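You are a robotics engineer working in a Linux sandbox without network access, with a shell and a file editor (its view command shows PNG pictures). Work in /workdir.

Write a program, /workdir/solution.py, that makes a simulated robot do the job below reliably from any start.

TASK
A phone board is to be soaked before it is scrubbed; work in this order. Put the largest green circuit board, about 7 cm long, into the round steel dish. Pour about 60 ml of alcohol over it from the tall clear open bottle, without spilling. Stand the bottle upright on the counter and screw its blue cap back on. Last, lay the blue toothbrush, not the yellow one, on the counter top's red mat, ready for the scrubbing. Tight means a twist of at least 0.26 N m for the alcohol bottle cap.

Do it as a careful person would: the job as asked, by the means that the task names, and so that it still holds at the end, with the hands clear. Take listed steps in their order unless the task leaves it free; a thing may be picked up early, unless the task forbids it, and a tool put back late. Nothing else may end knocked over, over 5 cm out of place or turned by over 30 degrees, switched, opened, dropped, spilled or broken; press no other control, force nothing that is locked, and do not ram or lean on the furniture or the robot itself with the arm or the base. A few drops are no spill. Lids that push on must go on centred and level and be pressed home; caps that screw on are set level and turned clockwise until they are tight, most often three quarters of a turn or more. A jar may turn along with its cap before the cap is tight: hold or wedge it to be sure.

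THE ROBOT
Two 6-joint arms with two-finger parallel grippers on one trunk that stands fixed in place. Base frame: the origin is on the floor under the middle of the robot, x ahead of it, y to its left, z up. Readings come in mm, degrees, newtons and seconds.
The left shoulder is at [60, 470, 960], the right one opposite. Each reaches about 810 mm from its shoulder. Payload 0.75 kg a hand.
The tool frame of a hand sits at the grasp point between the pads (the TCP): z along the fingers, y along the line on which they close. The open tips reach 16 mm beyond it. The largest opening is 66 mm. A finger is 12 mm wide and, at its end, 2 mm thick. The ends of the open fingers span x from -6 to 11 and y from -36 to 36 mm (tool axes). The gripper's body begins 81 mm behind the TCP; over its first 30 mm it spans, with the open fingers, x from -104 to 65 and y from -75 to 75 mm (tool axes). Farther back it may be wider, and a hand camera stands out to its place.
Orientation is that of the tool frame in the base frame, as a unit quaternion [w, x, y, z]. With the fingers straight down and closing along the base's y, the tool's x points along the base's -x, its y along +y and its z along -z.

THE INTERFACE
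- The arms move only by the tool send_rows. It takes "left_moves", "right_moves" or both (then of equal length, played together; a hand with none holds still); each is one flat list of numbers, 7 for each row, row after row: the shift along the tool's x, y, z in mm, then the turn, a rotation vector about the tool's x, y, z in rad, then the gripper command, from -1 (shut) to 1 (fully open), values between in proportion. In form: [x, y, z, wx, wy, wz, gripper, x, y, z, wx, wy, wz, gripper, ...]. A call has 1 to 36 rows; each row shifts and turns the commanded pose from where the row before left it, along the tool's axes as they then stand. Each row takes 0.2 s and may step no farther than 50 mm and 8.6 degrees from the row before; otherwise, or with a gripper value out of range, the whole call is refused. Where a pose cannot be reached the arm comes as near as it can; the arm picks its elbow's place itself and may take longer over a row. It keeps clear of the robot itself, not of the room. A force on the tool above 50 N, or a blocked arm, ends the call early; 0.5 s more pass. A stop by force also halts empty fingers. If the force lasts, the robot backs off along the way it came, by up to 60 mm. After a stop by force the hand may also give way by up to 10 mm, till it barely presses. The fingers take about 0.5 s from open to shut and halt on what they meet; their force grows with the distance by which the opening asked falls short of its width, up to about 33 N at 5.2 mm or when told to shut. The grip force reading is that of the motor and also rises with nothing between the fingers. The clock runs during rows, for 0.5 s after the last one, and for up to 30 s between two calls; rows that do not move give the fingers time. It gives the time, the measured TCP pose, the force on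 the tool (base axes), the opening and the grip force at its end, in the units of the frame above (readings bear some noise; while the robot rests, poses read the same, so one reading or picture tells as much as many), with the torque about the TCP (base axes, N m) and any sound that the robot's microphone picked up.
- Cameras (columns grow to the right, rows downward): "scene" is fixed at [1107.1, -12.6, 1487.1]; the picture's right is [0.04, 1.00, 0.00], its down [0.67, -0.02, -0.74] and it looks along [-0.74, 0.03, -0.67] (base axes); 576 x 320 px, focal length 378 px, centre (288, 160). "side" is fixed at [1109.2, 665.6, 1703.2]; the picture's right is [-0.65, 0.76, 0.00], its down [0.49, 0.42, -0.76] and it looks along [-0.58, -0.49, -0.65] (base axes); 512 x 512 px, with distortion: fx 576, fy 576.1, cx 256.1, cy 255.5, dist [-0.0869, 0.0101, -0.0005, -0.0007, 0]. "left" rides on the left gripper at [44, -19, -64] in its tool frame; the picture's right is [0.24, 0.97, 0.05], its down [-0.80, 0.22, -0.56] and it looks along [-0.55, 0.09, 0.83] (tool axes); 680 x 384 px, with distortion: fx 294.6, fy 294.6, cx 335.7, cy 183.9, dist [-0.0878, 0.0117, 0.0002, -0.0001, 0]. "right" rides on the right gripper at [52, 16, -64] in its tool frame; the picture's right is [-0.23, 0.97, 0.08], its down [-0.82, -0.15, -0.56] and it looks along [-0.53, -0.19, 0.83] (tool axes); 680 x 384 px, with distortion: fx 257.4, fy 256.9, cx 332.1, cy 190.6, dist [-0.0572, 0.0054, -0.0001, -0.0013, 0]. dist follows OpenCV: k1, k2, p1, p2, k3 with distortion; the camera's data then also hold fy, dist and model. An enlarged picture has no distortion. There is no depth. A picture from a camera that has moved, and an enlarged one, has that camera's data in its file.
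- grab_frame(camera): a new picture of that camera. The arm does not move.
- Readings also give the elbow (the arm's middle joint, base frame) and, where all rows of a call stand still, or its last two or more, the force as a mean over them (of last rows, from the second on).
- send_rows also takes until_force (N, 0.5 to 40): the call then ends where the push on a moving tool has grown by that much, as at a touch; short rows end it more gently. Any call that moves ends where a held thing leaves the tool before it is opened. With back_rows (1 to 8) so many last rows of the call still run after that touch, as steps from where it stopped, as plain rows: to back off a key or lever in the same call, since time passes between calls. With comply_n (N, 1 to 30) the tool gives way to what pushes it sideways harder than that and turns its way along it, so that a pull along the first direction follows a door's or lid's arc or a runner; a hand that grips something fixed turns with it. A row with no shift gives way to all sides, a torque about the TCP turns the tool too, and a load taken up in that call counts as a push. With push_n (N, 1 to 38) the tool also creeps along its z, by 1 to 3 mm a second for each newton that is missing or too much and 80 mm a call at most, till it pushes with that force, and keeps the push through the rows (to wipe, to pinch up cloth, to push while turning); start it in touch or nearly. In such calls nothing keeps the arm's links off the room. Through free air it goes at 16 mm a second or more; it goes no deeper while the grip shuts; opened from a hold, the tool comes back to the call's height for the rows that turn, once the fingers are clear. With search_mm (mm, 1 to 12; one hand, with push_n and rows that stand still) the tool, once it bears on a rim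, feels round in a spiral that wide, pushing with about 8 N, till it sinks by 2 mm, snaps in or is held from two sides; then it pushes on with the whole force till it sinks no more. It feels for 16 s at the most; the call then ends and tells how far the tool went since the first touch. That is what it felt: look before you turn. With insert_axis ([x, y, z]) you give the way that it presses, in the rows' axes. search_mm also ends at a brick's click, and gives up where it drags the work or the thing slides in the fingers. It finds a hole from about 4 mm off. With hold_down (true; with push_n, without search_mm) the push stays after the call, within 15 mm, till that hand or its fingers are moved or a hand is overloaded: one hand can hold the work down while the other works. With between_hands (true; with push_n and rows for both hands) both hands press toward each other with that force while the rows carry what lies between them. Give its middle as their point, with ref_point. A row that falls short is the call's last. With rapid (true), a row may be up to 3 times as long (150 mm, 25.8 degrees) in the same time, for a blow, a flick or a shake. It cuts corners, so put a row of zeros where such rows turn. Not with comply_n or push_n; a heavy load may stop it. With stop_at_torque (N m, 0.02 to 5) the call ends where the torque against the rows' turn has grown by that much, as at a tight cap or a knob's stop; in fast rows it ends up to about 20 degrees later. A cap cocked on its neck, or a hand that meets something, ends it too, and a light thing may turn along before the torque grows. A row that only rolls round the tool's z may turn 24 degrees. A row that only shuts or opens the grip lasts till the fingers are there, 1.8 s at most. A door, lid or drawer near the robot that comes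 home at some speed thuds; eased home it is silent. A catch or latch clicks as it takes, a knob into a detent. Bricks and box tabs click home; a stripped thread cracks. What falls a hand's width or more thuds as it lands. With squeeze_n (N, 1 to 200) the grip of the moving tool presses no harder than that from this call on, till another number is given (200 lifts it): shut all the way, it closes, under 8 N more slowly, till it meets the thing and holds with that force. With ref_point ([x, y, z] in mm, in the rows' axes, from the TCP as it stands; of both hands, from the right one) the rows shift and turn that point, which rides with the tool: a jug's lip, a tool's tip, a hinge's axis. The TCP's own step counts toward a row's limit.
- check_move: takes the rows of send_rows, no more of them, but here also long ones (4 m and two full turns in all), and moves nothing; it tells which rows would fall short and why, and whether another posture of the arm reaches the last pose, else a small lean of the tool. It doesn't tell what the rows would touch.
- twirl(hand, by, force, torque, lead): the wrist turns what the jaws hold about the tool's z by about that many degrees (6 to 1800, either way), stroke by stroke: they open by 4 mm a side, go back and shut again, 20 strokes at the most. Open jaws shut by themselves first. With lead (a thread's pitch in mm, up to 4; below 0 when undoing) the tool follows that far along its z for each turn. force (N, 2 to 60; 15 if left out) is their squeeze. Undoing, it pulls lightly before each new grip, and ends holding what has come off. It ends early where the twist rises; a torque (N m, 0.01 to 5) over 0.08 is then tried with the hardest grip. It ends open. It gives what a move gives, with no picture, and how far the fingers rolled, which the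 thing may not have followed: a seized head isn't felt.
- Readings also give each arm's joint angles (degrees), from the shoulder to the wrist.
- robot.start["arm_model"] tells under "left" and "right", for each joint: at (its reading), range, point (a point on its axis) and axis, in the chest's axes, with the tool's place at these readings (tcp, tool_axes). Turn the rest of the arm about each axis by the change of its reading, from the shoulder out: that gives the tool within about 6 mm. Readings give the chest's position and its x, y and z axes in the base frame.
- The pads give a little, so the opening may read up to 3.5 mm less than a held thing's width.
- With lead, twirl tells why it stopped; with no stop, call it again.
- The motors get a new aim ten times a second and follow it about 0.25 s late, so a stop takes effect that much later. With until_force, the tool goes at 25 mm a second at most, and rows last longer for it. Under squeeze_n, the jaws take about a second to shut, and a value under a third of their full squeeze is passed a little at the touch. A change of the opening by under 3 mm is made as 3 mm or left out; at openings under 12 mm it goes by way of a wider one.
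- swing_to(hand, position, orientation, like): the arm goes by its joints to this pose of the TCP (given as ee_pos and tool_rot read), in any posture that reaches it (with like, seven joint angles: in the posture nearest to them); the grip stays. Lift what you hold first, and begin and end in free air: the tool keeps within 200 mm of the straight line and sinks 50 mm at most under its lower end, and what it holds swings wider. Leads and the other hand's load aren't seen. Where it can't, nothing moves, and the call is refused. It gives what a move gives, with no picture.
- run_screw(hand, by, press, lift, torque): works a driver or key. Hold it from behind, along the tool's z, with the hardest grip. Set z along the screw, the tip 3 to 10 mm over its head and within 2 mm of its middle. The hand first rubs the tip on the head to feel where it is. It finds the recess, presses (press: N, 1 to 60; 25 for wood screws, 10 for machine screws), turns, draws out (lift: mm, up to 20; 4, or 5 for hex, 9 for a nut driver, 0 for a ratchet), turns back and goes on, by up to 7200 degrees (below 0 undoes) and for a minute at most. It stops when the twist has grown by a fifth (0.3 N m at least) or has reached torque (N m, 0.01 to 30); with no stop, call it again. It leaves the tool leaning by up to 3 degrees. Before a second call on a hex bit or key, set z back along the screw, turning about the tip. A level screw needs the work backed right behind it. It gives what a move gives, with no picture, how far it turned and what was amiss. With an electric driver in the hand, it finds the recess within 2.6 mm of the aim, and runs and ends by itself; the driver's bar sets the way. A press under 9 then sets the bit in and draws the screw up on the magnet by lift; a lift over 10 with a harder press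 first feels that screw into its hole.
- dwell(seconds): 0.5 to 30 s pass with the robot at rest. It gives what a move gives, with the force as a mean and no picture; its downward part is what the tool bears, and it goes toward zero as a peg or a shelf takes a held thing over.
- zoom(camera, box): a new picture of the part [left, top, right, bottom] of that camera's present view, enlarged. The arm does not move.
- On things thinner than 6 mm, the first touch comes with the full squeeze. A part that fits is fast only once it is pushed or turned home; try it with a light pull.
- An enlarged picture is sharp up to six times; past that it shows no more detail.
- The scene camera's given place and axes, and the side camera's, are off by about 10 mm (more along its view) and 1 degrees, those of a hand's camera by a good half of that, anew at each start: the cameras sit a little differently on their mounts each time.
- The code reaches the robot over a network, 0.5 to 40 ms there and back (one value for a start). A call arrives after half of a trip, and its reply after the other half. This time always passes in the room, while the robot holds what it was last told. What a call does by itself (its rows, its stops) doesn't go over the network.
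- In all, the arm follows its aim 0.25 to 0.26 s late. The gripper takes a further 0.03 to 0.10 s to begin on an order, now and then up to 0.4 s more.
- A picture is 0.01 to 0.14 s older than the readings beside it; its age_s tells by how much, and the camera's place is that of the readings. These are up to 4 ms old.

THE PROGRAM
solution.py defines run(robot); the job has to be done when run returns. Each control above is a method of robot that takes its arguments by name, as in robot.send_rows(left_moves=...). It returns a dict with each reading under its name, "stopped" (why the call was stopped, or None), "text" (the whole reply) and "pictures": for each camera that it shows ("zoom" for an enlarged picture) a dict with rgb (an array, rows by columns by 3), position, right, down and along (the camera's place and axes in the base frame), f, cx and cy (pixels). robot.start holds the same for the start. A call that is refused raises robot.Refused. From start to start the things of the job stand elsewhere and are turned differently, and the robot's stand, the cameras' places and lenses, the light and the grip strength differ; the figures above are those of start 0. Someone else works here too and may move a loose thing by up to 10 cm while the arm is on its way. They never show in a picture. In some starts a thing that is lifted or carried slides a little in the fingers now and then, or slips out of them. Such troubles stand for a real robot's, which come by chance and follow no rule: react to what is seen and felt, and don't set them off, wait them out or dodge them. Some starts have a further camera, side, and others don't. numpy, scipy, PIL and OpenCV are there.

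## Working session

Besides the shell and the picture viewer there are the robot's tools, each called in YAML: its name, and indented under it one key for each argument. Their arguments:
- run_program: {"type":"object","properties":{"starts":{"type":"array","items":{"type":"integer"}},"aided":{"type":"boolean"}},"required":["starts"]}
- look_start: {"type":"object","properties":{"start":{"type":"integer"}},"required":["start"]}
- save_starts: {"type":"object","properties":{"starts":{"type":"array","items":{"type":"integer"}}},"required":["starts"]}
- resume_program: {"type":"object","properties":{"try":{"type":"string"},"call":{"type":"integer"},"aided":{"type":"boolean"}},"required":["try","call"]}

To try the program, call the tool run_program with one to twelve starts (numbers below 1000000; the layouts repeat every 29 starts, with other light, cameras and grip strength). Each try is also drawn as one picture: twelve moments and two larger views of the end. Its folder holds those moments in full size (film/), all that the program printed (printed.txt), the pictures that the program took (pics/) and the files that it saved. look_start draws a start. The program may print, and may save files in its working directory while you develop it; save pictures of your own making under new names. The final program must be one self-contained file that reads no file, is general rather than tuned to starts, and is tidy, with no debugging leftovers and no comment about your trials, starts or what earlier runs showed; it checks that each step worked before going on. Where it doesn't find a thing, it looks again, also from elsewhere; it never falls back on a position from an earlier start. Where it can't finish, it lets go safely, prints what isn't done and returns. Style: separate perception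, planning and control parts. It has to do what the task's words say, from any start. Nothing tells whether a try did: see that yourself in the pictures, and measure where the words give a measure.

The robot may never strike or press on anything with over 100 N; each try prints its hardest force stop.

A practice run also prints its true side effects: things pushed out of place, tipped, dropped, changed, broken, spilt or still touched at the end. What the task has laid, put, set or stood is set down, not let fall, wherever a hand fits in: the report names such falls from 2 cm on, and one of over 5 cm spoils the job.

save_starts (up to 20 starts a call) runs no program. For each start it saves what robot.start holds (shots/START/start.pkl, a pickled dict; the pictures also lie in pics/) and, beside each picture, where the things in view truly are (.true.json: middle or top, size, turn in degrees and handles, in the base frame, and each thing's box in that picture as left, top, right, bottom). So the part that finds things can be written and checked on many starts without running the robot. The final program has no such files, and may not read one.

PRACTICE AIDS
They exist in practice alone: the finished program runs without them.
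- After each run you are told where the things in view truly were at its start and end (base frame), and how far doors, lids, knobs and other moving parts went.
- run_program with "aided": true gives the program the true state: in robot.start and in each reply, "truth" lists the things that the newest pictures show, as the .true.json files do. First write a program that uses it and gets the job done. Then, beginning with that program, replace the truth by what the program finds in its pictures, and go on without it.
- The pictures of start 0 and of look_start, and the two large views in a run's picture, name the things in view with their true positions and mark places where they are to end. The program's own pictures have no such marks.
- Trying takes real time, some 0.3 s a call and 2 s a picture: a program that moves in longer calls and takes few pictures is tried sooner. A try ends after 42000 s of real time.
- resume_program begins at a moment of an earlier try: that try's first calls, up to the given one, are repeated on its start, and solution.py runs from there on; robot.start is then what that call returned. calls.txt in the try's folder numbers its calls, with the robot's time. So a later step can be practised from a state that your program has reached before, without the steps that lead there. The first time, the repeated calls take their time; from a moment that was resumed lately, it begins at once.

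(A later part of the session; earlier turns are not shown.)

run_program:
  starts: [300,301,302,303,304,305,306,307,308,309]

```text
start 300: the program ran to its end; ended at 424 s after 230 calls; force stops 0; side effects: none; picture: runs/044_start300/film.png
truly, at the start (base frame, mm): donor board middle [366.0, 285.0, 787.0], turned 117.0 degrees; steel wash dish middle [340.0, 104.0, 806.0], turned 68.0 degrees; alcohol bottle middle [502.0, -96.0, 859.0], turned 49.0 degrees; repair counter top [638.0, 172.0, 785.0], turned 93.0 degrees; old toothbrush middle [445.0, -249.0, 792.0], turned -100.0 degrees; red heat mat top [600.0, -74.0, 787.0], turned 93.0 degrees; alcohol bottle cap middle [369.0, -146.0, 793.0], turned 136.0 degrees; black glue cap middle [557.0, 165.0, 798.0], turned -87.0 degrees; black glue tube middle [560.0, 120.0, 792.0], turned -87.0 degrees; clear glue cap middle [592.0, 167.0, 798.0], turned -87.0 degrees; hex screwdriver middle [637.0, 150.0, 840.0], turned 93.0 degrees; clear glue tube middle [595.0, 122.0, 792.0], turned -87.0 degrees; tripoint screwdriver middle [641.0, 126.0, 840.0], turned 93.0 degrees; star screwdriver middle [642.0, 104.0, 840.0], turned 93.0 degrees; cross screwdriver middle [641.0, 78.0, 840.0], turned 93.0 degrees; dispenser dish middle [639.0, -301.0, 883.0], slid to -0.0 (shut 0.0, open 5.0)
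truly, at the end (base frame, mm): donor board middle [345.0, 111.0, 791.0], turned 110.0 degrees; steel wash dish middle [340.0, 104.0, 806.0], turned 68.0 degrees; alcohol bottle middle [395.0, -26.0, 859.0], turned 76.0 degrees; repair counter top [638.0, 172.0, 785.0], turned 93.0 degrees; old toothbrush middle [600.0, -76.0, 794.0], turned -86.0 degrees; red heat mat top [602.0, -73.0, 787.0], turned 93.0 degrees; cell charger plug middle [578.0, 427.0, 818.0], turned 93.0 degrees; screen warmer plug middle [584.0, 338.0, 818.0], turned 93.0 degrees; dispenser dish middle [639.0, -301.0, 883.0], slid to -0.0 (shut 0.0, open 5.0); UV lamp plug middle [573.0, 514.0, 818.0], turned 93.0 degrees; hot-air station plug middle [632.0, -390.0, 818.0], turned 93.0 degrees; sponge middle [588.0, -507.0, 801.0]; alcohol dispenser middle [638.0, -301.0, 830.0], turned 113.0 degrees; alcohol bottle cap middle [395.0, -26.0, 928.0], turned 34.0 degrees; cell charger cord middle [652.0, 443.0, 805.0]; black glue cap middle [557.0, 165.0, 798.0], turned -87.0 degrees
truly, parts that move: dispenser dish slides from 0 (shut) to 5 (open) mm: -0 at the start, -0 to -0 on the way, -0 at the end; sprung contact pins slides from 0 (shut) to 3 (open) mm: -0 at the start, -0 to -0 on the way, -0 at the end
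Poured 61 ml.
Done.

start 301: the program ran to its end; ended at 415 s after 224 calls; force stops 0; side effects: none; picture: runs/044_start301/film.png
truly, at the start (base frame, mm): donor board middle [319.0, 292.0, 782.0], turned 138.0 degrees; steel wash dish middle [350.0, 52.0, 802.0], turned -131.0 degrees; alcohol bottle middle [470.0, -124.0, 854.0], turned -13.0 degrees; repair counter top [653.0, 88.0, 780.0], turned 96.0 degrees; old toothbrush middle [486.0, -306.0, 787.0], turned -84.0 degrees; red heat mat top [625.0, -161.0, 782.0], turned 97.0 degrees; black glue cap middle [573.0, 76.0, 793.0], turned -84.0 degrees; alcohol bottle cap middle [400.0, -231.0, 788.0], turned 74.0 degrees; black glue tube middle [577.0, 32.0, 788.0], turned -84.0 degrees; screen warmer plug middle [591.0, 251.0, 813.0], turned 96.0 degrees; clear glue cap middle [607.0, 80.0, 793.0], turned -84.0 degrees; hex screwdriver middle [653.0, 61.0, 833.0], turned 96.0 degrees; clear glue tube middle [612.0, 36.0, 788.0], turned -84.0 degrees; tripoint screwdriver middle [658.0, 42.0, 833.0], turned 96.0 degrees; star screwdriver middle [661.0, 18.0, 833.0], turned 96.0 degrees; cross screwdriver middle [660.0, -4.0, 833.0], turned 96.0 degrees
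truly, at the end (base frame, mm): donor board middle [352.0, 58.0, 786.0], turned 140.0 degrees; steel wash dish middle [350.0, 52.0, 802.0], turned -131.0 degrees; alcohol bottle middle [429.0, -111.0, 854.0], turned -57.0 degrees; repair counter top [653.0, 88.0, 780.0], turned 96.0 degrees; old toothbrush middle [621.0, -164.0, 789.0], turned -84.0 degrees; red heat mat top [625.0, -161.0, 782.0], turned 97.0 degrees; earpiece drawer middle [581.0, 521.0, 944.0], slid to 0.0 (shut 0.0, open 90.0); motor drawer middle [581.0, 521.0, 895.0], slid to 0.0 (shut 0.0, open 90.0); ringer drawer middle [572.0, 602.0, 944.0], slid to 0.0 (shut 0.0, open 90.0); alcohol bottle cap middle [429.0, -111.0, 924.0], turned -38.0 degrees; UV lamp plug middle [572.0, 427.0, 813.0], turned 96.0 degrees; cell charger plug middle [581.0, 339.0, 813.0], turned 96.0 degrees; shield drawer middle [581.0, 521.0, 846.0], slid to 0.0 (shut 0.0, open 90.0); usb drawer middle [572.0, 602.0, 895.0], slid to 0.0 (shut 0.0, open 90.0); rear cam drawer middle [563.0, 682.0, 944.0], slid to 0.0 (shut 0.0, open 90.0); memory drawer middle [572.0, 602.0, 846.0], slid to 0.0 (shut 0.0, open 90.0)
truly, parts that move: earpiece drawer slides from 0 (shut) to 90 (open) mm: 0 at the start, 0 to 0 on the way, 0 at the end; motor drawer slides from 0 (shut) to 90 (open) mm: 0 at the start, 0 to 0 on the way, 0 at the end; ringer drawer slides from 0 (shut) to 90 (open) mm: 0 at the start, 0 to 0 on the way, 0 at the end; shield drawer slides from 0 (shut) to 90 (open) mm: 0 at the start, 0 to 0 on the way, 0 at the end; usb drawer slides from 0 (shut) to 90 (open) mm: 0 at the start, 0 to 0 on the way, 0 at the end; rear cam drawer slides from 0 (shut) to 90 (open) mm: 0 at the start, 0 to 0 on the way, 0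 at the end; memory drawer slides from 0 (shut) to 90 (open) mm: 0 at the start, 0 to 0 on the way, 0 at the end; dispenser dish slides from 0 (shut) to 5 (open) mm: -0 at the start, -0 to -0 on the way, -0 at the end
Poured 60 ml.
Done.

start 302: the program ran to its end; ended at 523 s after 273 calls; force stops 0; side effects: none; picture: runs/044_start302/film.png
truly, at the start (base frame, mm): donor board middle [323.0, 161.0, 790.0], turned 72.0 degrees; steel wash dish middle [384.0, 3.0, 809.0], turned -156.0 degrees; alcohol bottle middle [511.0, -104.0, 862.0], turned -121.0 degrees; repair counter top [664.0, 149.0, 788.0], turned 95.0 degrees; old toothbrush middle [561.0, -348.0, 795.0], turned -69.0 degrees; red heat mat top [624.0, -100.0, 790.0], turned 100.0 degrees; alcohol bottle cap middle [416.0, -175.0, 796.0], turned 45.0 degrees; black glue tube middle [586.0, 95.0, 794.0], turned -85.0 degrees; black glue cap middle [583.0, 135.0, 799.0], turned -85.0 degrees; clear glue tube middle [621.0, 98.0, 794.0], turned -85.0 degrees; clear glue cap middle [618.0, 138.0, 799.0], turned -85.0 degrees; cross screwdriver middle [668.0, 59.0, 837.0], turned 95.0 degrees; hex screwdriver middle [663.0, 120.0, 837.0], turned 95.0 degrees; star screwdriver middle [669.0, 79.0, 837.0], turned 95.0 degrees; tripoint screwdriver middle [667.0, 102.0, 837.0], turned 95.0 degrees; screwdriver block middle [667.0, 91.0, 806.0], turned 95.0 degrees
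truly, at the end (base frame, mm): donor board middle [394.0, 4.0, 793.0], turned 59.0 degrees; steel wash dish middle [384.0, 3.0, 809.0], turned -156.0 degrees; alcohol bottle middle [489.0, -127.0, 862.0], turned -108.0 degrees; repair counter top [664.0, 149.0, 788.0], turned 95.0 degrees; old toothbrush middle [624.0, -92.0, 797.0], turned 112.0 degrees; red heat mat top [622.0, -101.0, 790.0], turned 100.0 degrees; earpiece drawer middle [602.0, 584.0, 951.0], slid to 0.0 (shut 0.0, open 90.0); alcohol bottle cap middle [489.0, -127.0, 931.0], turned 152.0 degrees; cell charger plug middle [598.0, 402.0, 821.0], turned 95.0 degrees; UV lamp plug middle [591.0, 490.0, 821.0], turned 95.0 degrees; motor drawer middle [602.0, 584.0, 902.0], slid to 0.0 (shut 0.0, open 90.0); screen warmer plug middle [605.0, 313.0, 821.0], turned 95.0 degrees; ringer drawer middle [595.0, 665.0, 951.0], slid to 0.0 (shut 0.0, open 90.0); shield drawer middle [602.0, 584.0, 853.0], slid to 0.0 (shut 0.0, open 90.0); dispenser dish middle [685.0, -327.0, 886.0], slid to -0.0 (shut 0.0, open 5.0); hot-air station plug middle [670.0, -413.0, 821.0], turned 95.0 degrees
truly, parts that move: earpiece drawer slides from 0 (shut) to 90 (open) mm: 0 at the start, 0 to 0 on the way, 0 at the end; motor drawer slides from 0 (shut) to 90 (open) mm: 0 at the start, 0 to 0 on the way, 0 at the end; ringer drawer slides from 0 (shut) to 90 (open) mm: 0 at the start, 0 to 0 on the way, 0 at the end; shield drawer slides from 0 (shut) to 90 (open) mm: 0 at the start, 0 to 0 on the way, 0 at the end; sim tray drawer slides from 0 (shut) to 90 (open) mm: 0 at the start, 0 to 0 on the way, 0 at the end; dispenser dish slides from 0 (shut) to 5 (open) mm: -0 at the start, -0 to -0 on the way, -0 at the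 end
Trouble: the left hand missed the board.
Trouble: the board isn't where it was.
Trouble: the left arm stopped: stopped in row 12 (left hand): the held thing left the tool; the commanded pose is now the measured one.
Poured 67 ml.
Done.

start 303: the program ran to its end; ended at 438 s after 225 calls; force stops 0; side effects: none; picture: runs/044_start303/film.png
truly, at the start (base frame, mm): donor board middle [291.0, 327.0, 788.0], turned 96.0 degrees; steel wash dish middle [388.0, 32.0, 807.0], turned -44.0 degrees; alcohol bottle middle [462.0, -105.0, 860.0], turned 128.0 degrees; repair counter top [628.0, 185.0, 786.0], turned 96.0 degrees; old toothbrush middle [522.0, -336.0, 793.0], turned -78.0 degrees; red heat mat top [594.0, -62.0, 788.0], turned 101.0 degrees; alcohol bottle cap middle [397.0, -138.0, 794.0], turned 73.0 degrees; dispenser dish middle [646.0, -288.0, 885.0], slid to -0.0 (shut 0.0, open 5.0); black glue cap middle [547.0, 173.0, 799.0], turned -84.0 degrees; black glue tube middle [552.0, 130.0, 793.0], turned -84.0 degrees; alcohol dispenser middle [646.0, -288.0, 831.0], turned 110.0 degrees; flux tub lid middle [675.0, -208.0, 816.0], turned 96.0 degrees; clear glue cap middle [582.0, 177.0, 799.0], turned -84.0 degrees; hex screwdriver middle [628.0, 161.0, 844.0], turned 96.0 degrees; toothbrush middle [654.0, -51.0, 795.0], turned 102.0 degrees; clear glue tube middle [587.0, 134.0, 793.0], turned -84.0 degrees
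truly, at the end (base frame, mm): donor board middle [394.0, 36.0, 792.0], turned 98.0 degrees; steel wash dish middle [388.0, 32.0, 807.0], turned -44.0 degrees; alcohol bottle middle [366.0, -208.0, 860.0], turned 54.0 degrees; repair counter top [628.0, 185.0, 786.0], turned 96.0 degrees; old toothbrush middle [589.0, -61.0, 795.0], turned -78.0 degrees; red heat mat top [594.0, -62.0, 788.0], turned 101.0 degrees; alcohol bottle cap middle [366.0, -208.0, 930.0], turned -18.0 degrees; cell charger plug middle [557.0, 437.0, 819.0], turned 96.0 degrees; screen warmer plug middle [566.0, 349.0, 819.0], turned 96.0 degrees; dispenser dish middle [646.0, -288.0, 885.0], slid to -0.0 (shut 0.0, open 5.0); sponge middle [590.0, -471.0, 803.0]; hot-air station plug middle [648.0, -376.0, 819.0], turned 96.0 degrees; cell charger cord middle [630.0, 457.0, 807.0]; alcohol dispenser middle [646.0, -288.0, 831.0], turned 110.0 degrees; black glue cap middle [547.0, 173.0, 799.0], turned -84.0 degrees; screen warmer cord middle [653.0, 302.0, 801.0]
truly, parts that move: dispenser dish slides from 0 (shut) to 5 (open) mm: -0 at the start, -0 to -0 on the way, -0 at the end; sprung contact pins slides from 0 (shut) to 3 (open) mm: -0 at the start, -0 to -0 on the way, -0 at the end
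Poured 59 ml.
Done.

start 304: the program ran to its end; ended at 446 s after 242 calls; force stops 0; side effects: none; picture: runs/044_start304/film.png
truly, at the start (base frame, mm): donor board middle [366.0, 77.0, 789.0], turned 97.0 degrees; steel wash dish middle [451.0, 150.0, 809.0], turned -109.0 degrees; alcohol bottle middle [488.0, -63.0, 862.0], turned 82.0 degrees; repair counter top [634.0, 113.0, 788.0], turned 92.0 degrees; old toothbrush middle [461.0, -316.0, 795.0], turned -2.0 degrees; red heat mat top [588.0, -131.0, 789.0], turned 92.0 degrees; alcohol bottle cap middle [357.0, -181.0, 796.0], turned 150.0 degrees; black glue cap middle [552.0, 104.0, 799.0], turned -88.0 degrees; black glue tube middle [554.0, 64.0, 794.0], turned -88.0 degrees; dispenser dish middle [624.0, -369.0, 886.0], slid to -0.0 (shut 0.0, open 5.0); clear glue cap middle [587.0, 105.0, 799.0], turned -88.0 degrees; clear glue tube middle [589.0, 65.0, 794.0], turned -88.0 degrees; hex screwdriver middle [633.0, 85.0, 838.0], turned 92.0 degrees; star screwdriver middle [633.0, 43.0, 838.0], turned 92.0 degrees; tripoint screwdriver middle [635.0, 66.0, 838.0], turned 92.0 degrees; cross screwdriver middle [633.0, 23.0, 838.0], turned 92.0 degrees
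truly, at the end (base frame, mm): donor board middle [461.0, 158.0, 793.0], turned 110.0 degrees; steel wash dish middle [451.0, 150.0, 809.0], turned -109.0 degrees; alcohol bottle middle [389.0, -71.0, 862.0], turned 55.0 degrees; repair counter top [634.0, 113.0, 788.0], turned 92.0 degrees; old toothbrush middle [591.0, -130.0, 797.0], turned 93.0 degrees; red heat mat top [588.0, -131.0, 789.0], turned 91.0 degrees; dispenser dish middle [624.0, -369.0, 886.0], slid to -0.0 (shut 0.0, open 5.0); cell charger plug middle [582.0, 370.0, 820.0], turned 92.0 degrees; UV lamp plug middle [580.0, 458.0, 820.0], turned 92.0 degrees; alcohol bottle cap middle [389.0, -71.0, 931.0], turned 42.0 degrees; hot-air station plug middle [609.0, -448.0, 820.0], turned 92.0 degrees; sponge middle [548.0, -525.0, 804.0]; screen warmer plug middle [585.0, 281.0, 820.0], turned 92.0 degrees; alcohol dispenser middle [624.0, -369.0, 833.0], turned 127.0 degrees; flux tub lid middle [647.0, -282.0, 818.0], turned 109.0 degrees; cell charger cord middle [657.0, 384.0, 808.0]
truly, parts that move: dispenser dish slides from 0 (shut) to 5 (open) mm: -0 at the start, -0 to -0 on the way, -0 at the end; earpiece drawer slides from 0 (shut) to 90 (open) mm: 0 at the start, 0 to 0 on the way, 0 at the end
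Trouble: the left arm stopped: stopped in row 11 (left hand): the held thing left the tool; the commanded pose is now the measured one.
Poured 61 ml.
Done.

start 305: the program ran to its end; ended at 452 s after 249 calls; force stops 0; side effects: none; picture: runs/044_start305/film.png
truly, at the start (base frame, mm): donor board middle [473.0, 249.0, 782.0], turned -53.0 degrees; steel wash dish middle [394.0, -22.0, 801.0], turned -47.0 degrees; alcohol bottle middle [489.0, -159.0, 854.0], turned 66.0 degrees; repair counter top [704.0, 105.0, 780.0], turned 87.0 degrees; old toothbrush middle [472.0, -413.0, 787.0], turned -119.0 degrees; red heat mat top [617.0, -140.0, 782.0], turned 91.0 degrees; alcohol bottle cap middle [421.0, -173.0, 788.0], turned 57.0 degrees; black glue tube middle [621.0, 62.0, 786.0], turned -93.0 degrees; black glue cap middle [622.0, 102.0, 791.0], turned -93.0 degrees
truly, at the end (base frame, mm): donor board middle [402.0, -23.0, 786.0], turned 51.0 degrees; steel wash dish middle [394.0, -22.0, 801.0], turned -47.0 degrees; alcohol bottle middle [473.0, -82.0, 854.0], turned 87.0 degrees; repair counter top [704.0, 105.0, 780.0], turned 87.0 degrees; old toothbrush middle [612.0, -139.0, 789.0], turned -87.0 degrees; red heat mat top [615.0, -139.0, 782.0], turned 90.0 degrees; dispenser dish middle [651.0, -361.0, 878.0], slid to -0.0 (shut 0.0, open 5.0); alcohol bottle cap middle [473.0, -82.0, 923.0], turned -42.0 degrees; hot-air station plug middle [640.0, -453.0, 813.0], turned 87.0 degrees; earpiece drawer middle [698.0, 545.0, 944.0], slid to 0.0 (shut 0.0, open 90.0); alcohol dispenser middle [651.0, -361.0, 825.0], turned 55.0 degrees; sponge middle [603.0, -550.0, 796.0]; cell charger plug middle [671.0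, 365.0, 813.0], turned 87.0 degrees; UV lamp plug middle [675.0, 453.0, 813.0], turned 87.0 degrees; motor drawer middle [698.0, 545.0, 895.0], slid to 0.0 (shut 0.0, open 90.0); screen warmer plug middle [667.0, 276.0, 813.0], turned 87.0 degrees
truly, parts that move: earpiece drawer slides from 0 (shut) to 90 (open) mm: 0 at the start, 0 to 0 on the way, 0 at the end; motor drawer slides from 0 (shut) to 90 (open) mm: 0 at the start, 0 to 0 on the way, 0 at the end; ringer drawer slides from 0 (shut) to 90 (open) mm: -0 at the start, -0 to -0 on the way, -0 at the end; dispenser dish slides from 0 (shut) to 5 (open) mm: -0 at the start, -0 to -0 on the way, -0 at the end; shield drawer slides from 0 (shut) to 90 (open) mm: 0 at the start, 0 to 0 on the way, 0 at the end; usb drawer slides from 0 (shut) to 90 (open) mm: 0 at the start, 0 to 0 on the way, 0 at the end; sim tray drawer slides from 0 (shut) to 90 (open) mm: 0 at the start, 0 to 0 on the way, 0 at the end
Trouble: the board isn't where it was.
Poured 59 ml.
Done.

start 306: the program ran to its end; ended at 497 s after 269 calls; force stops 0; side effects: none; picture: runs/044_start306/film.png
truly, at the start (base frame, mm): donor board middle [315.0, 348.0, 785.0], turned -30.0 degrees; steel wash dish middle [431.0, 157.0, 805.0], turned 53.0 degrees; alcohol bottle middle [365.0, -9.0, 857.0], turned -32.0 degrees; repair counter top [620.0, 237.0, 784.0], turned 96.0 degrees; old toothbrush middle [415.0, -211.0, 791.0], turned 143.0 degrees; red heat mat top [565.0, -15.0, 785.0], turned 83.0 degrees; alcohol bottle cap middle [387.0, -99.0, 791.0], turned 93.0 degrees; black glue cap middle [539.0, 224.0, 796.0], turned -84.0 degrees; black glue tube middle [544.0, 182.0, 790.0], turned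 -84.0 degrees; hex screwdriver middle [620.0, 213.0, 840.0], turned 96.0 degrees; star screwdriver middle [625.0, 168.0, 840.0], turned 96.0 degrees; tripoint screwdriver middle [625.0, 192.0, 840.0], turned 96.0 degrees; clear glue cap middle [574.0, 228.0, 796.0], turned -84.0 degrees; cross screwdriver middle [628.0, 143.0, 840.0], turned 96.0 degrees; clear glue tube middle [579.0, 186.0, 790.0], turned -84.0 degrees; screen warmer plug middle [557.0, 400.0, 816.0], turned 96.0 degrees
truly, at the end (base frame, mm): donor board middle [434.0, 150.0, 789.0], turned -27.0 degrees; steel wash dish middle [431.0, 157.0, 805.0], turned 53.0 degrees; alcohol bottle middle [341.0, 1.0, 857.0], turned -23.0 degrees; repair counter top [620.0, 237.0, 784.0], turned 96.0 degrees; old toothbrush middle [562.0, -15.0, 793.0], turned -97.0 degrees; red heat mat top [565.0, -15.0, 785.0], turned 83.0 degrees; screen warmer plug middle [557.0, 400.0, 816.0], turned 96.0 degrees; cell charger plug middle [547.0, 489.0, 816.0], turned 96.0 degrees; UV lamp plug middle [538.0, 576.0, 816.0], turned 96.0 degrees; sponge middle [578.0, -416.0, 800.0]; dispenser dish middle [643.0, -237.0, 882.0], slid to -0.0 (shut 0.0, open 5.0); hot-air station plug middle [643.0, -324.0, 816.0], turned 96.0 degrees; black glue cap middle [539.0, 224.0, 796.0], turned -84.0 degrees; cell charger cord middle [620.0, 509.0, 804.0]; hex screwdriver middle [620.0, 213.0, 840.0], turned 96.0 degrees; clear glue cap middle [574.0, 228.0, 796.0], turned -84.0 degrees
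truly, parts that move: dispenser dish slides from 0 (shut) to 5 (open) mm: -0 at the start, -0 to -0 on the way, -0 at the end
Trouble: the left hand missed the board.
Trouble: the board isn't where it was.
Poured 58 ml.
Done.

start 307: the program ran to its end; ended at 422 s after 226 calls; force stops 0; side effects: none; picture: runs/044_start307/film.png
truly, at the start (base frame, mm): donor board middle [425.0, 243.0, 790.0], turned -52.0 degrees; steel wash dish middle [452.0, 136.0, 809.0], turned 118.0 degrees; alcohol bottle middle [489.0, -182.0, 862.0], turned 95.0 degrees; repair counter top [684.0, 68.0, 788.0], turned 86.0 degrees; old toothbrush middle [484.0, -361.0, 795.0], turned 172.0 degrees; red heat mat top [604.0, -170.0, 790.0], turned 85.0 degrees; alcohol bottle cap middle [376.0, -218.0, 796.0], turned 35.0 degrees; black glue cap middle [602.0, 67.0, 799.0], turned -94.0 degrees; black glue tube middle [599.0, 27.0, 794.0], turned -94.0 degrees; clear glue cap middle [637.0, 65.0, 799.0], turned -94.0 degrees; clear glue tube middle [634.0, 25.0, 794.0], turned -94.0 degrees; hex screwdriver middle [679.0, 43.0, 842.0], turned 86.0 degrees; tripoint screwdriver middle [681.0, 23.0, 842.0], turned 86.0 degrees; screen warmer plug middle [653.0, 240.0, 821.0], turned 86.0 degrees; star screwdriver middle [679.0, 1.0, 842.0], turned 86.0 degrees; cross screwdriver middle [674.0, -24.0, 842.0], turned 86.0 degrees
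truly, at the end (base frame, mm): donor board middle [447.0, 128.0, 794.0], turned -51.0 degrees; steel wash dish middle [452.0, 136.0, 809.0], turned 118.0 degrees; alcohol bottle middle [374.0, -100.0, 862.0], turned 119.0 degrees; repair counter top [684.0, 68.0, 788.0], turned 86.0 degrees; old toothbrush middle [601.0, -174.0, 797.0], turned -94.0 degrees; red heat mat top [604.0, -170.0, 790.0], turned 85.0 degrees; alcohol bottle cap middle [374.0, -100.0, 931.0], turned -71.0 degrees; dispenser dish middle [627.0, -401.0, 886.0], slid to -0.0 (shut 0.0, open 5.0); hot-air station plug middle [603.0, -487.0, 821.0], turned 86.0 degrees; alcohol dispenser middle [627.0, -401.0, 833.0], turned 93.0 degrees; earpiece drawer middle [692.0, 508.0, 952.0], slid to 0.0 (shut 0.0, open 90.0); sponge middle [572.0, -593.0, 804.0]; UV lamp plug middle [666.0, 417.0, 821.0], turned 86.0 degrees; cell charger plug middle [659.0, 329.0, 821.0], turned 86.0 degrees; motor drawer middle [692.0, 508.0, 903.0], slid to 0.0 (shut 0.0, open 90.0); flux tub lid middle [660.0, -327.0, 818.0], turned 86.0 degrees
truly, parts that move: earpiece drawer slides from 0 (shut) to 90 (open) mm: 0 at the start, 0 to 0 on the way, 0 at the end; motor drawer slides from 0 (shut) to 90 (open) mm: 0 at the start, 0 to 0 on the way, 0 at the end; ringer drawer slides from 0 (shut) to 90 (open) mm: -0 at the start, -0 to -0 on the way, -0 at the end; shield drawer slides from 0 (shut) to 90 (open) mm: 0 at the start, 0 to 0 on the way, 0 at the end; usb drawer slides from 0 (shut) to 90 (open) mm: 0 at the start, 0 to 0 on the way, 0 at the end; dispenser dish slides from 0 (shut) to 5 (open) mm: -0 at the start, -0 to -0 on the way, -0 at the end; sim tray drawer slides from 0 (shut) to 90 (open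) mm: 0 at the start, 0 to 0 on the way, 0 at the end
Poured 57 ml.
Done.

start 308: the program ran to its end; ended at 412 s after 222 calls; force stops 0; side effects: none; picture: runs/044_start308/film.png
truly, at the start (base frame, mm): donor board middle [357.0, 161.0, 783.0], turned -128.0 degrees; steel wash dish middle [430.0, 68.0, 803.0], turned 3.0 degrees; alcohol bottle middle [482.0, -121.0, 855.0], turned 88.0 degrees; repair counter top [678.0, 128.0, 782.0], turned 94.0 degrees; old toothbrush middle [573.0, -284.0, 789.0], turned -89.0 degrees; red heat mat top [638.0, -110.0, 783.0], turned 98.0 degrees; alcohol bottle cap middle [429.0, -185.0, 789.0], turned 132.0 degrees; black glue cap middle [597.0, 114.0, 793.0], turned -86.0 degrees; black glue tube middle [600.0, 75.0, 788.0], turned -86.0 degrees; clear glue cap middle [632.0, 117.0, 793.0], turned -86.0 degrees; screen warmer plug middle [621.0, 293.0, 814.0], turned 94.0 degrees; clear glue tube middle [635.0, 78.0, 788.0], turned -86.0 degrees; hex screwdriver middle [679.0, 105.0, 836.0], turned 94.0 degrees; tripoint screwdriver middle [681.0, 82.0, 836.0], turned 94.0 degrees; star screwdriver middle [683.0, 58.0, 836.0], turned 94.0 degrees; cross screwdriver middle [682.0, 36.0, 836.0], turned 94.0 degrees
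truly, at the end (base frame, mm): donor board middle [424.0, 70.0, 787.0], turned -130.0 degrees; steel wash dish middle [430.0, 68.0, 803.0], turned 3.0 degrees; alcohol bottle middle [406.0, -83.0, 855.0], turned 33.0 degrees; repair counter top [678.0, 128.0, 782.0], turned 94.0 degrees; old toothbrush middle [633.0, -111.0, 791.0], turned -81.0 degrees; red heat mat top [637.0, -110.0, 783.0], turned 97.0 degrees; alcohol bottle cap middle [406.0, -83.0, 925.0], turned 16.0 degrees; cell charger plug middle [614.0, 382.0, 814.0], turned 94.0 degrees; UV lamp plug middle [607.0, 470.0, 814.0], turned 94.0 degrees; screen warmer plug middle [621.0, 293.0, 814.0], turned 94.0 degrees; dispenser dish middle [687.0, -348.0, 880.0], slid to -0.0 (shut 0.0, open 5.0); sponge middle [616.0, -519.0, 798.0]; hot-air station plug middle [680.0, -433.0, 814.0], turned 94.0 degrees; alcohol dispenser middle [687.0, -348.0, 826.0], turned 52.0 degrees
truly, parts that move: dispenser dish slides from 0 (shut) to 5 (open) mm: -0 at the start, -0 to -0 on the way, -0 at the end
Poured 60 ml.
Done.

start 309: the program ran to its end; ended at 427 s after 241 calls; force stops 0; side effects: none; picture: runs/044_start309/film.png
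truly, at the start (base frame, mm): donor board middle [374.0, 221.0, 781.0], turned -13.0 degrees; steel wash dish middle [457.0, 26.0, 800.0], turned -141.0 degrees; alcohol bottle middle [477.0, -84.0, 853.0], turned 176.0 degrees; repair counter top [634.0, 129.0, 779.0], turned 89.0 degrees; old toothbrush middle [354.0, -338.0, 786.0], turned -129.0 degrees; red heat mat top [580.0, -113.0, 781.0], turned 89.0 degrees; alcohol bottle cap middle [355.0, -176.0, 787.0], turned 126.0 degrees; dispenser dish middle [607.0, -353.0, 878.0], slid to -0.0 (shut 0.0, open 5.0); black glue cap middle [553.0, 128.0, 792.0], turned -91.0 degrees; black glue tube middle [552.0, 83.0, 786.0], turned -91.0 degrees; flux tub lid middle [629.0, -266.0, 809.0], turned 110.0 degrees; clear glue cap middle [588.0, 127.0, 792.0], turned -91.0 degrees; hex screwdriver middle [631.0, 102.0, 831.0], turned 89.0 degrees; tripoint screwdriver middle [631.0, 83.0, 831.0], turned 89.0 degrees; alcohol dispenser middle [607.0, -353.0, 824.0], turned 77.0 degrees; star screwdriver middle [631.0, 61.0, 831.0], turned 89.0 degrees
truly, at the end (base frame, mm): donor board middle [466.0, 24.0, 785.0], turned 59.0 degrees; steel wash dish middle [457.0, 26.0, 800.0], turned -141.0 degrees; alcohol bottle middle [343.0, -55.0, 853.0], turned -173.0 degrees; repair counter top [634.0, 129.0, 779.0], turned 89.0 degrees; old toothbrush middle [574.0, -116.0, 788.0], turned -89.0 degrees; red heat mat top [580.0, -113.0, 781.0], turned 89.0 degrees; dispenser dish middle [607.0, -353.0, 878.0], slid to -0.0 (shut 0.0, open 5.0); earpiece drawer middle [613.0, 568.0, 943.0], slid to -0.0 (shut 0.0, open 90.0); hot-air station plug middle [589.0, -431.0, 812.0], turned 89.0 degrees; cell charger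 plug middle [592.0, 387.0, 812.0], turned 89.0 degrees; sponge middle [530.0, -519.0, 795.0]; UV lamp plug middle [593.0, 475.0, 812.0], turned 89.0 degrees; alcohol dispenser middle [607.0, -353.0, 824.0], turned 77.0 degrees; screen warmer plug middle [592.0, 298.0, 812.0], turned 89.0 degrees; alcohol bottle cap middle [343.0, -55.0, 923.0], turned 12.0 degrees; flux tub lid middle [629.0, -266.0, 809.0], turned 110.0 degrees
truly, parts that move: dispenser dish slides from 0 (shut) to 5 (open) mm: -0 at the start, -0 to -0 on the way, -0 at the end; earpiece drawer slides from 0 (shut) to 90 (open) mm: -0 at the start, -0 to -0 on the way, -0 at the end
Trouble: the board isn't where it was.
Poured 59 ml.
Done.
```

View /workdir/runs/044_start302/film.png

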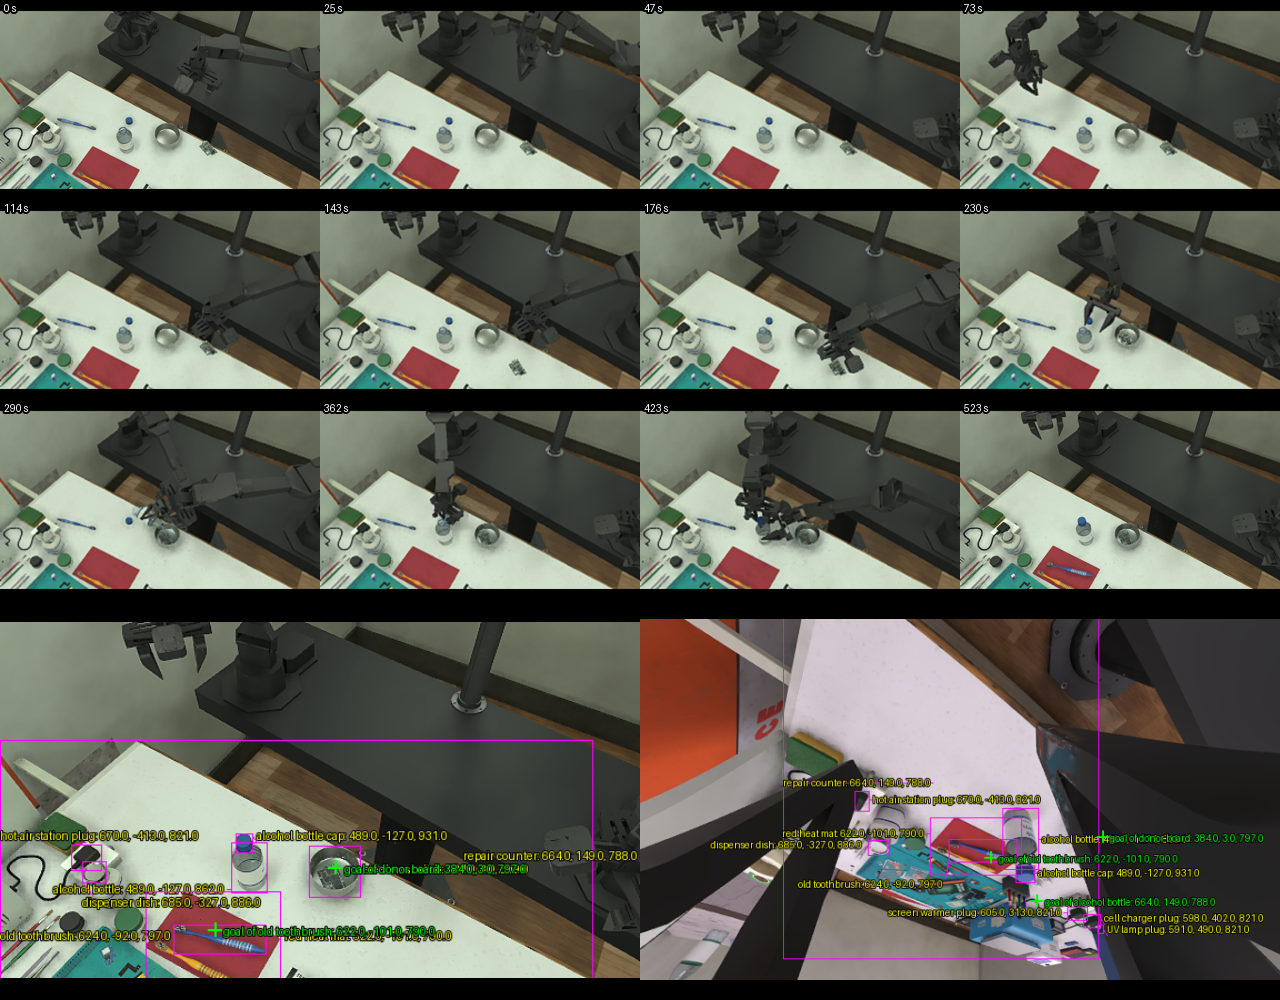

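```bash
cd /workdir && cat runs/044_start302/printed.txt; cut -c1-150 runs/044_start302/calls.txt | sed -n 1,280p; ls runs/044_start302; ls runs/044_start302/pics | wc -l
```

```text
Trouble: the left hand missed the board.
Trouble: the board isn't where it was.
Trouble: the left arm stopped: stopped in row 12 (left hand): the held thing left the tool; the commanded pose is now the measured one.
Poured 67 ml.
Done.
1 2.0 s swing_to
2 3.9 s swing_to
3 8.2 s send_rows
4 8.2 s grab_frame
5 10.6 s send_rows
6 10.6 s grab_frame
7 13.7 s send_rows
8 13.7 s grab_frame
9 16.2 s send_rows
10 16.2 s grab_frame
11 19.2 s send_rows
12 19.2 s grab_frame
13 22.3 s send_rows
14 22.3 s grab_frame
15 25.4 s send_rows
16 25.4 s grab_frame
17 29.6 s send_rows
18 29.6 s grab_frame
19 32.7 s send_rows
20 32.7 s grab_frame
21 37.5 s send_rows
22 37.5 s grab_frame
23 39.6 s send_rows
24 39.6 s grab_frame
25 41.5 s send_rows
26 41.5 s grab_frame
27 47.5 s send_rows
28 51.8 s send_rows
29 51.8 s grab_frame
30 54.1 s send_rows
31 54.1 s grab_frame
32 57.3 s send_rows
33 57.3 s grab_frame
34 59.8 s send_rows
35 59.8 s grab_frame
36 62.7 s send_rows
37 62.8 s grab_frame
38 65.9 s send_rows
39 65.9 s grab_frame
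40 69.0 s send_rows
41 69.0 s grab_frame
42 73.2 s send_rows
43 73.2 s grab_frame
44 76.3 s send_rows
45 76.3 s grab_frame
46 81.0 s send_rows
47 81.0 s grab_frame
48 83.2 s send_rows
49 83.2 s grab_frame
50 85.1 s send_rows
51 85.1 s grab_frame
52 91.0 s send_rows
53 107.7 s send_rows
54 112.2 s send_rows
55 112.2 s grab_frame
56 114.5 s send_rows
57 116.2 s send_rows
58 117.7 s send_rows
59 119.2 s send_rows
60 120.7 s send_rows
61 122.2 s send_rows
62 123.5 s send_rows
63 124.9 s send_rows
64 126.2 s send_rows
65 127.1 s send_rows
66 133.4 s send_rows
67 134.9 s dwell
68 136.4 s dwell
69 137.7 s send_rows
70 139.8 s send_rows
71 141.2 s send_rows
72 142.5 s send_rows
73 142.6 s grab_frame
74 144.8 s dwell
75 146.3 s dwell
76 148.4 s send_rows
77 152.9 s send_rows
78 155.1 s send_rows
79 155.1 s grab_frame
80 160.6 s send_rows
81 160.6 s grab_frame
82 166.0 s send_rows
83 170.6 s send_rows
84 170.6 s grab_frame
85 174.6 s send_rows
86 176.3 s send_rows
87 177.8 s send_rows
88 179.3 s send_rows
89 180.8 s send_rows
90 182.3 s send_rows
91 183.6 s send_rows
92 185.0 s send_rows
93 185.9 s send_rows
94 188.0 s send_rows
95 189.9 s send_rows
96 193.3 s send_rows
97 193.3 s grab_frame
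98 194.8 s send_rows
99 196.3 s send_rows
100 197.8 s send_rows
101 197.9 s grab_frame
102 201.3 s send_rows
103 202.8 s dwell
104 203.5 s swing_to
105 205.0 s dwell
106 206.5 s send_rows
107 208.6 s send_rows
108 209.4 s swing_to
109 210.7 s send_rows
110 212.8 s send_rows
111 214.3 s send_rows
112 214.4 s grab_frame
113 218.1 s send_rows
114 230.2 s send_rows
115 230.2 s grab_frame
116 232.0 s send_rows
117 232.0 s grab_frame
118 233.5 s send_rows
119 235.0 s send_rows
120 236.5 s send_rows
121 238.5 s send_rows
122 238.5 s grab_frame
123 242.8 s send_rows
124 242.8 s grab_frame
125 244.4 s send_rows
126 249.6 s send_rows
127 249.6 s zoom
128 252.6 s send_rows
129 252.6 s grab_frame
130 252.9 s grab_frame
131 256.9 s send_rows
132 256.9 s grab_frame
133 257.2 s grab_frame
134 262.8 s send_rows
135 268.0 s send_rows
136 273.2 s send_rows
137 273.2 s grab_frame
138 275.2 s send_rows
139 275.2 s zoom
140 278.3 s send_rows
141 278.3 s grab_frame
142 278.6 s grab_frame
143 282.9 s send_rows
144 282.9 s grab_frame
145 283.2 s grab_frame
146 285.2 s send_rows
147 289.9 s send_rows
148 294.7 s send_rows
149 299.8 s send_rows
150 299.8 s grab_frame
151 301.4 s send_rows
152 301.4 s zoom
153 306.5 s send_rows
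154 306.6 s grab_frame
155 315.8 s send_rows
156 315.8 s grab_frame
157 317.5 s send_rows
158 319.0 s send_rows
159 320.5 s send_rows
160 322.0 s send_rows
161 323.5 s send_rows
162 324.8 s send_rows
163 326.1 s send_rows
164 327.1 s send_rows
165 328.4 s send_rows
166 330.9 s send_rows
167 330.9 s grab_frame
168 336.6 s send_rows
169 338.2 s send_rows
170 343.0 s send_rows
171 343.1 s grab_frame
172 344.8 s send_rows
173 344.8 s grab_frame
174 346.4 s send_rows
175 347.9 s send_rows
176 349.4 s send_rows
177 350.9 s send_rows
178 352.4 s send_rows
179 353.9 s send_rows
180 355.4 s send_rows
181 357.0 s send_rows
182 358.5 s send_rows
183 360.0 s send_rows
184 361.5 s send_rows
185 363.0 s send_rows
186 364.5 s send_rows
187 367.0 s send_rows
188 368.8 s send_rows
189 374.9 s send_rows
190 380.8 s send_rows
191 380.8 s grab_frame
192 382.5 s send_rows
193 382.5 s grab_frame
194 384.1 s send_rows
195 385.6 s send_rows
196 387.1 s send_rows
197 389.0 s send_rows
198 396.0 s send_rows
199 396.9 s send_rows
200 396.9 s grab_frame
201 398.5 s send_rows
202 400.0 s send_rows
203 401.5 s send_rows
204 401.5 s grab_frame
205 403.6 s send_rows
206 405.2 s send_rows
207 406.7 s send_rows
208 408.2 s send_rows
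209 410.3 s send_rows
210 413.4 s send_rows
211 414.9 s send_rows
212 416.3 s send_rows
213 417.6 s send_rows
214 418.9 s send_rows
215 419.8 s send_rows
216 419.8 s grab_frame
217 421.1 s send_rows
218 423.3 s send_rows
219 424.2 s send_rows
220 430.6 s send_rows
221 431.5 s send_rows
222 432.4 s send_rows
223 433.3 s send_rows
224 434.2 s send_rows
225 435.1 s send_rows
226 436.0 s send_rows
227 436.9 s send_rows
228 437.8 s send_rows
229 438.8 s send_rows
230 439.7 s send_rows
231 440.6 s send_rows
232 441.9 s send_rows
233 444.0 s send_rows
234 444.7 s swing_to
235 444.8 s grab_frame
236 449.9 s send_rows
237 451.0 s send_rows
238 452.3 s send_rows
239 454.9 s send_rows
240 455.6 s swing_to
241 461.4 s send_rows
242 462.7 s send_rows
243 472.5 s send_rows
244 472.5 s grab_frame
245 473.9 s send_rows
246 475.6 s send_rows
247 475.6 s grab_frame
248 477.1 s send_rows
249 478.7 s send_rows
250 480.2 s send_rows
251 481.7 s send_rows
252 483.2 s send_rows
253 484.7 s send_rows
254 486.0 s send_rows
255 487.4 s send_rows
256 488.3 s send_rows
257 490.4 s send_rows
258 492.3 s send_rows
259 500.3 s send_rows
260 502.8 s send_rows
261 502.8 s grab_frame
262 504.4 s send_rows
263 505.9 s send_rows
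264 507.4 s send_rows
265 508.9 s send_rows
266 510.2 s send_rows
267 511.1 s send_rows
268 513.1 s send_rows
269 515.2 s send_rows
270 517.7 s send_rows
271 519.0 s send_rows
272 519.0 s grab_frame
273 522.8 s send_rows
calls.txt
film
film.png
pics
printed.txt
solution.py
136
```

```bash
cd /workdir && grep -n "^def \|^class \|^# [A-Z].*\|    def " solution.py | sed -n 95,330p
```

```text
857:def volume_seen(view, bottle, step=0.2):
867:    def drop(picture, mm, columns):
888:# Planning
897:# The flow over the lip in ml/s for each squared millilitre of excess, and the usual lag in ml.
900:# The board's own edge is too thin to pinch, so the fingertips take the connector at its end.
902:# Side grasps of the bottle, as (cost, the fingers' dip, their height).
904:# The cap's underside in the tool frame, and the wrist's roll at either end of a stroke.
909:class Handling:
924:# Upright cylinders (x, radius, height) that enclose each thing.
928:# Points on the skin of the things that are carried.
934:# Hand poses (x, y, z, azimuth, dip, roll) of the left arm, mirrored for the right, which
943:# How a camera may depart from the wanted view: degrees less steep, and times as far away.
947:def mirrored(hand, x, y, z, azimuth, dip, roll):
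952:def posture_for(arm, tool):
960:def rest_posture(arm):
964:def fine_steps(model, a, b, mm, degrees):
976:def trace(model, q, tools):
988:def lifting(arm, height):
995:def top_grasp(tips, yaw, lean=0.0, roll=0.0):
1001:def side_grasp(azimuth, dip, height):
1006:def backed_off(tool, distance=70):
1011:def dipping(dish, yaw, slope):
1017:def capping(shoulder, bottle, cap, height, tilt=0.0, slide=0.0):
1029:def pouring(dish, azimuth, tilt):
1039:def volume_kept(tilt):
1047:def tilt_keeping(volume):
1051:def volume_after(volume, tilts, lag):
1058:def lag_shown(volume, tilts, rest):
1064:def dose_tilts(volume, rest, lag):
1068:    def profile(top):
1072:    def excess(top):
1080:def hand_points(model, gap):
1086:def arm_points(model, q, gap):
1094:class Choice:
1105:class Planner:
1108:    def __init__(self, scene):
1112:    def checker(self, arm, gap=None, held=None, skip=(), others=()):
1128:        def room(q):
1145:    def risk(arm, room, path):
1155:    def approach(self, arm, room, options, back, wrists=(1,)):
1171:    def route(self, arm, goal):
1188:    def waiting(self, arm):
1199:    def raised(self, arm, q, height):
1208:    def round_trip(self, arm):
1214:    def vantage(self, arm, target, dip, distance, avoid=(), others=(), beside=None):
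1245:    def place(self, arm, name, grasp):
1263:    def pick(self, arm, name):
1293:    def room_round_bottle(self, arm):
1296:    def side_approach(self, arm, cost, dip, height, wrists=(1, -1)):
1305:    def steady(self, holder):
1309:    def reaches_neck(self, capper):
1313:    def capping_cost(self, holder, *places):
1327:    def take_bottle(self, arm, spots, to_pour):
1350:    def carry(self, arm, q, grasp, bottle):
1363:    def pour(self, arm, q, grasp):
1369:            def frames(tilt, azimuth=azimuth, spin=spin):
1385:    def capping_spots(self, holder):
1390:        def gap_to(*points):
1412:    def stand(self, arm, q, grasp, spots):
1431:# Control
1434:class Arm:
1446:    def __init__(self, robot, hand):
1457:    def call(self, control, **arguments):
1464:    def read(self, reply):
1476:    def tool(self):
1479:    def forget_aim(self):
1484:    def _terms(self, q, way):
1489:    def _aim_for(self, q):
1492:    def _learn(self, moved):
1502:    def swing(self, q):
1511:    def regain_aim(self):
1516:    def send(self, aims, **options):
1538:    def play(self, goals):
1549:    def follow(self, path, mm=36, degrees=7, free=True):
1566:    def travel(self, path, mm, degrees):
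1580:    def path(self, tools):
1587:    def line(self, *tools, mm=14, degrees=4, free=True):
1591:    def touch_down(self, tool, beyond=8):
1601:    def creep(self, tool, mm=1.5):
1621:    def relax(self):
1626:    def roll(self, degrees, rows, **options):
1640:    def screw_home(self, twist):
1656:    def open_to(self, gap):
1662:    def shut_on(self, name):
1670:    def squeeze_hard(self):
1673:    def take_hold(self, name, frame):
1680:    def holds(self, name):
1684:    def lost_load(self):
1688:    def load(self):
1693:    def grasp(self):
1697:    def blockers(self, q, gap):
1702:    def _view(self, picture, hiders):
1709:    def look(self, at_load=False):
1720:    def zoom(self, points):
1730:class Worker:
1733:    def __init__(self, robot):
1746:    def survey(self):
1771:    def seek(self, name):
1799:    def seek_near(self, name, before, arms):
1810:    def recheck(self, arm, name, view=None):
1822:    def watch(self, arm, name, dip, distance):
1831:    def check_load(arm, view=None):
1839:    def go(self, arm, q):
1843:    def go_to_rest(self, *arms):
1849:    def come_to(self, arm, name, choice):
1856:    def holder(self, name):
1859:    def take_hold(self, arm, name):
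1864:    def pick_up(self, arm, name):
1880:    def grip_bottle(self, arm, choice):
1887:    def carry_bottle(self, arm, frame):
1896:    def put_down(self, arm, frame):
1907:    def let_go(self, arm, z):
1914:    def draw_back(self, arm):
1926:    def free_hands(self):
1940:    def recover(self):
1946:    def give_up(self):
1962:# The job
1965:# In ml. The first part of the dose shows how the bottle pours, so that the rest comes out right;
1968:# The twist to be read in N m, which has the wrist's friction in it, and the least turn of a
1975:class Job(Worker):
1978:    def __init__(self, robot):
1984:    def attempt(self, step):
1999:    def put_board_in_dish(self):
2019:    def board_is_in(self, arm):
2029:    def pour_alcohol(self):
2053:    def take_bottle(self, to_pour):
2067:    def move_bottle(self):
2072:    def bring_to_dish(self, arm):
2085:    def post_lookout(self, arm):
2091:    def measure(self, arm, least, most):
2103:    def tip(self, arm, frames, rest):
2108:        def turn_to(goal):
2114:        def settle():
2118:        def rows(tilts):
2137:    def stand_bottle(self):
2148:    def screw_cap_on(self):
2161:    def leave_bottle(self, holder):
2167:    def get_ready_to_cap(self, holder, capper):
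2185:    def seat_cap(self, arm):
2193:        def over(height, tilt=0, slide=0):
2215:    def turn_cap(self, arm):
2237:    def check_cap(self, arm):
2246:    def lay_brush_on_mat(self):
2267:    def brush_is_on_mat(self, arm):
2273:def run(robot):
```

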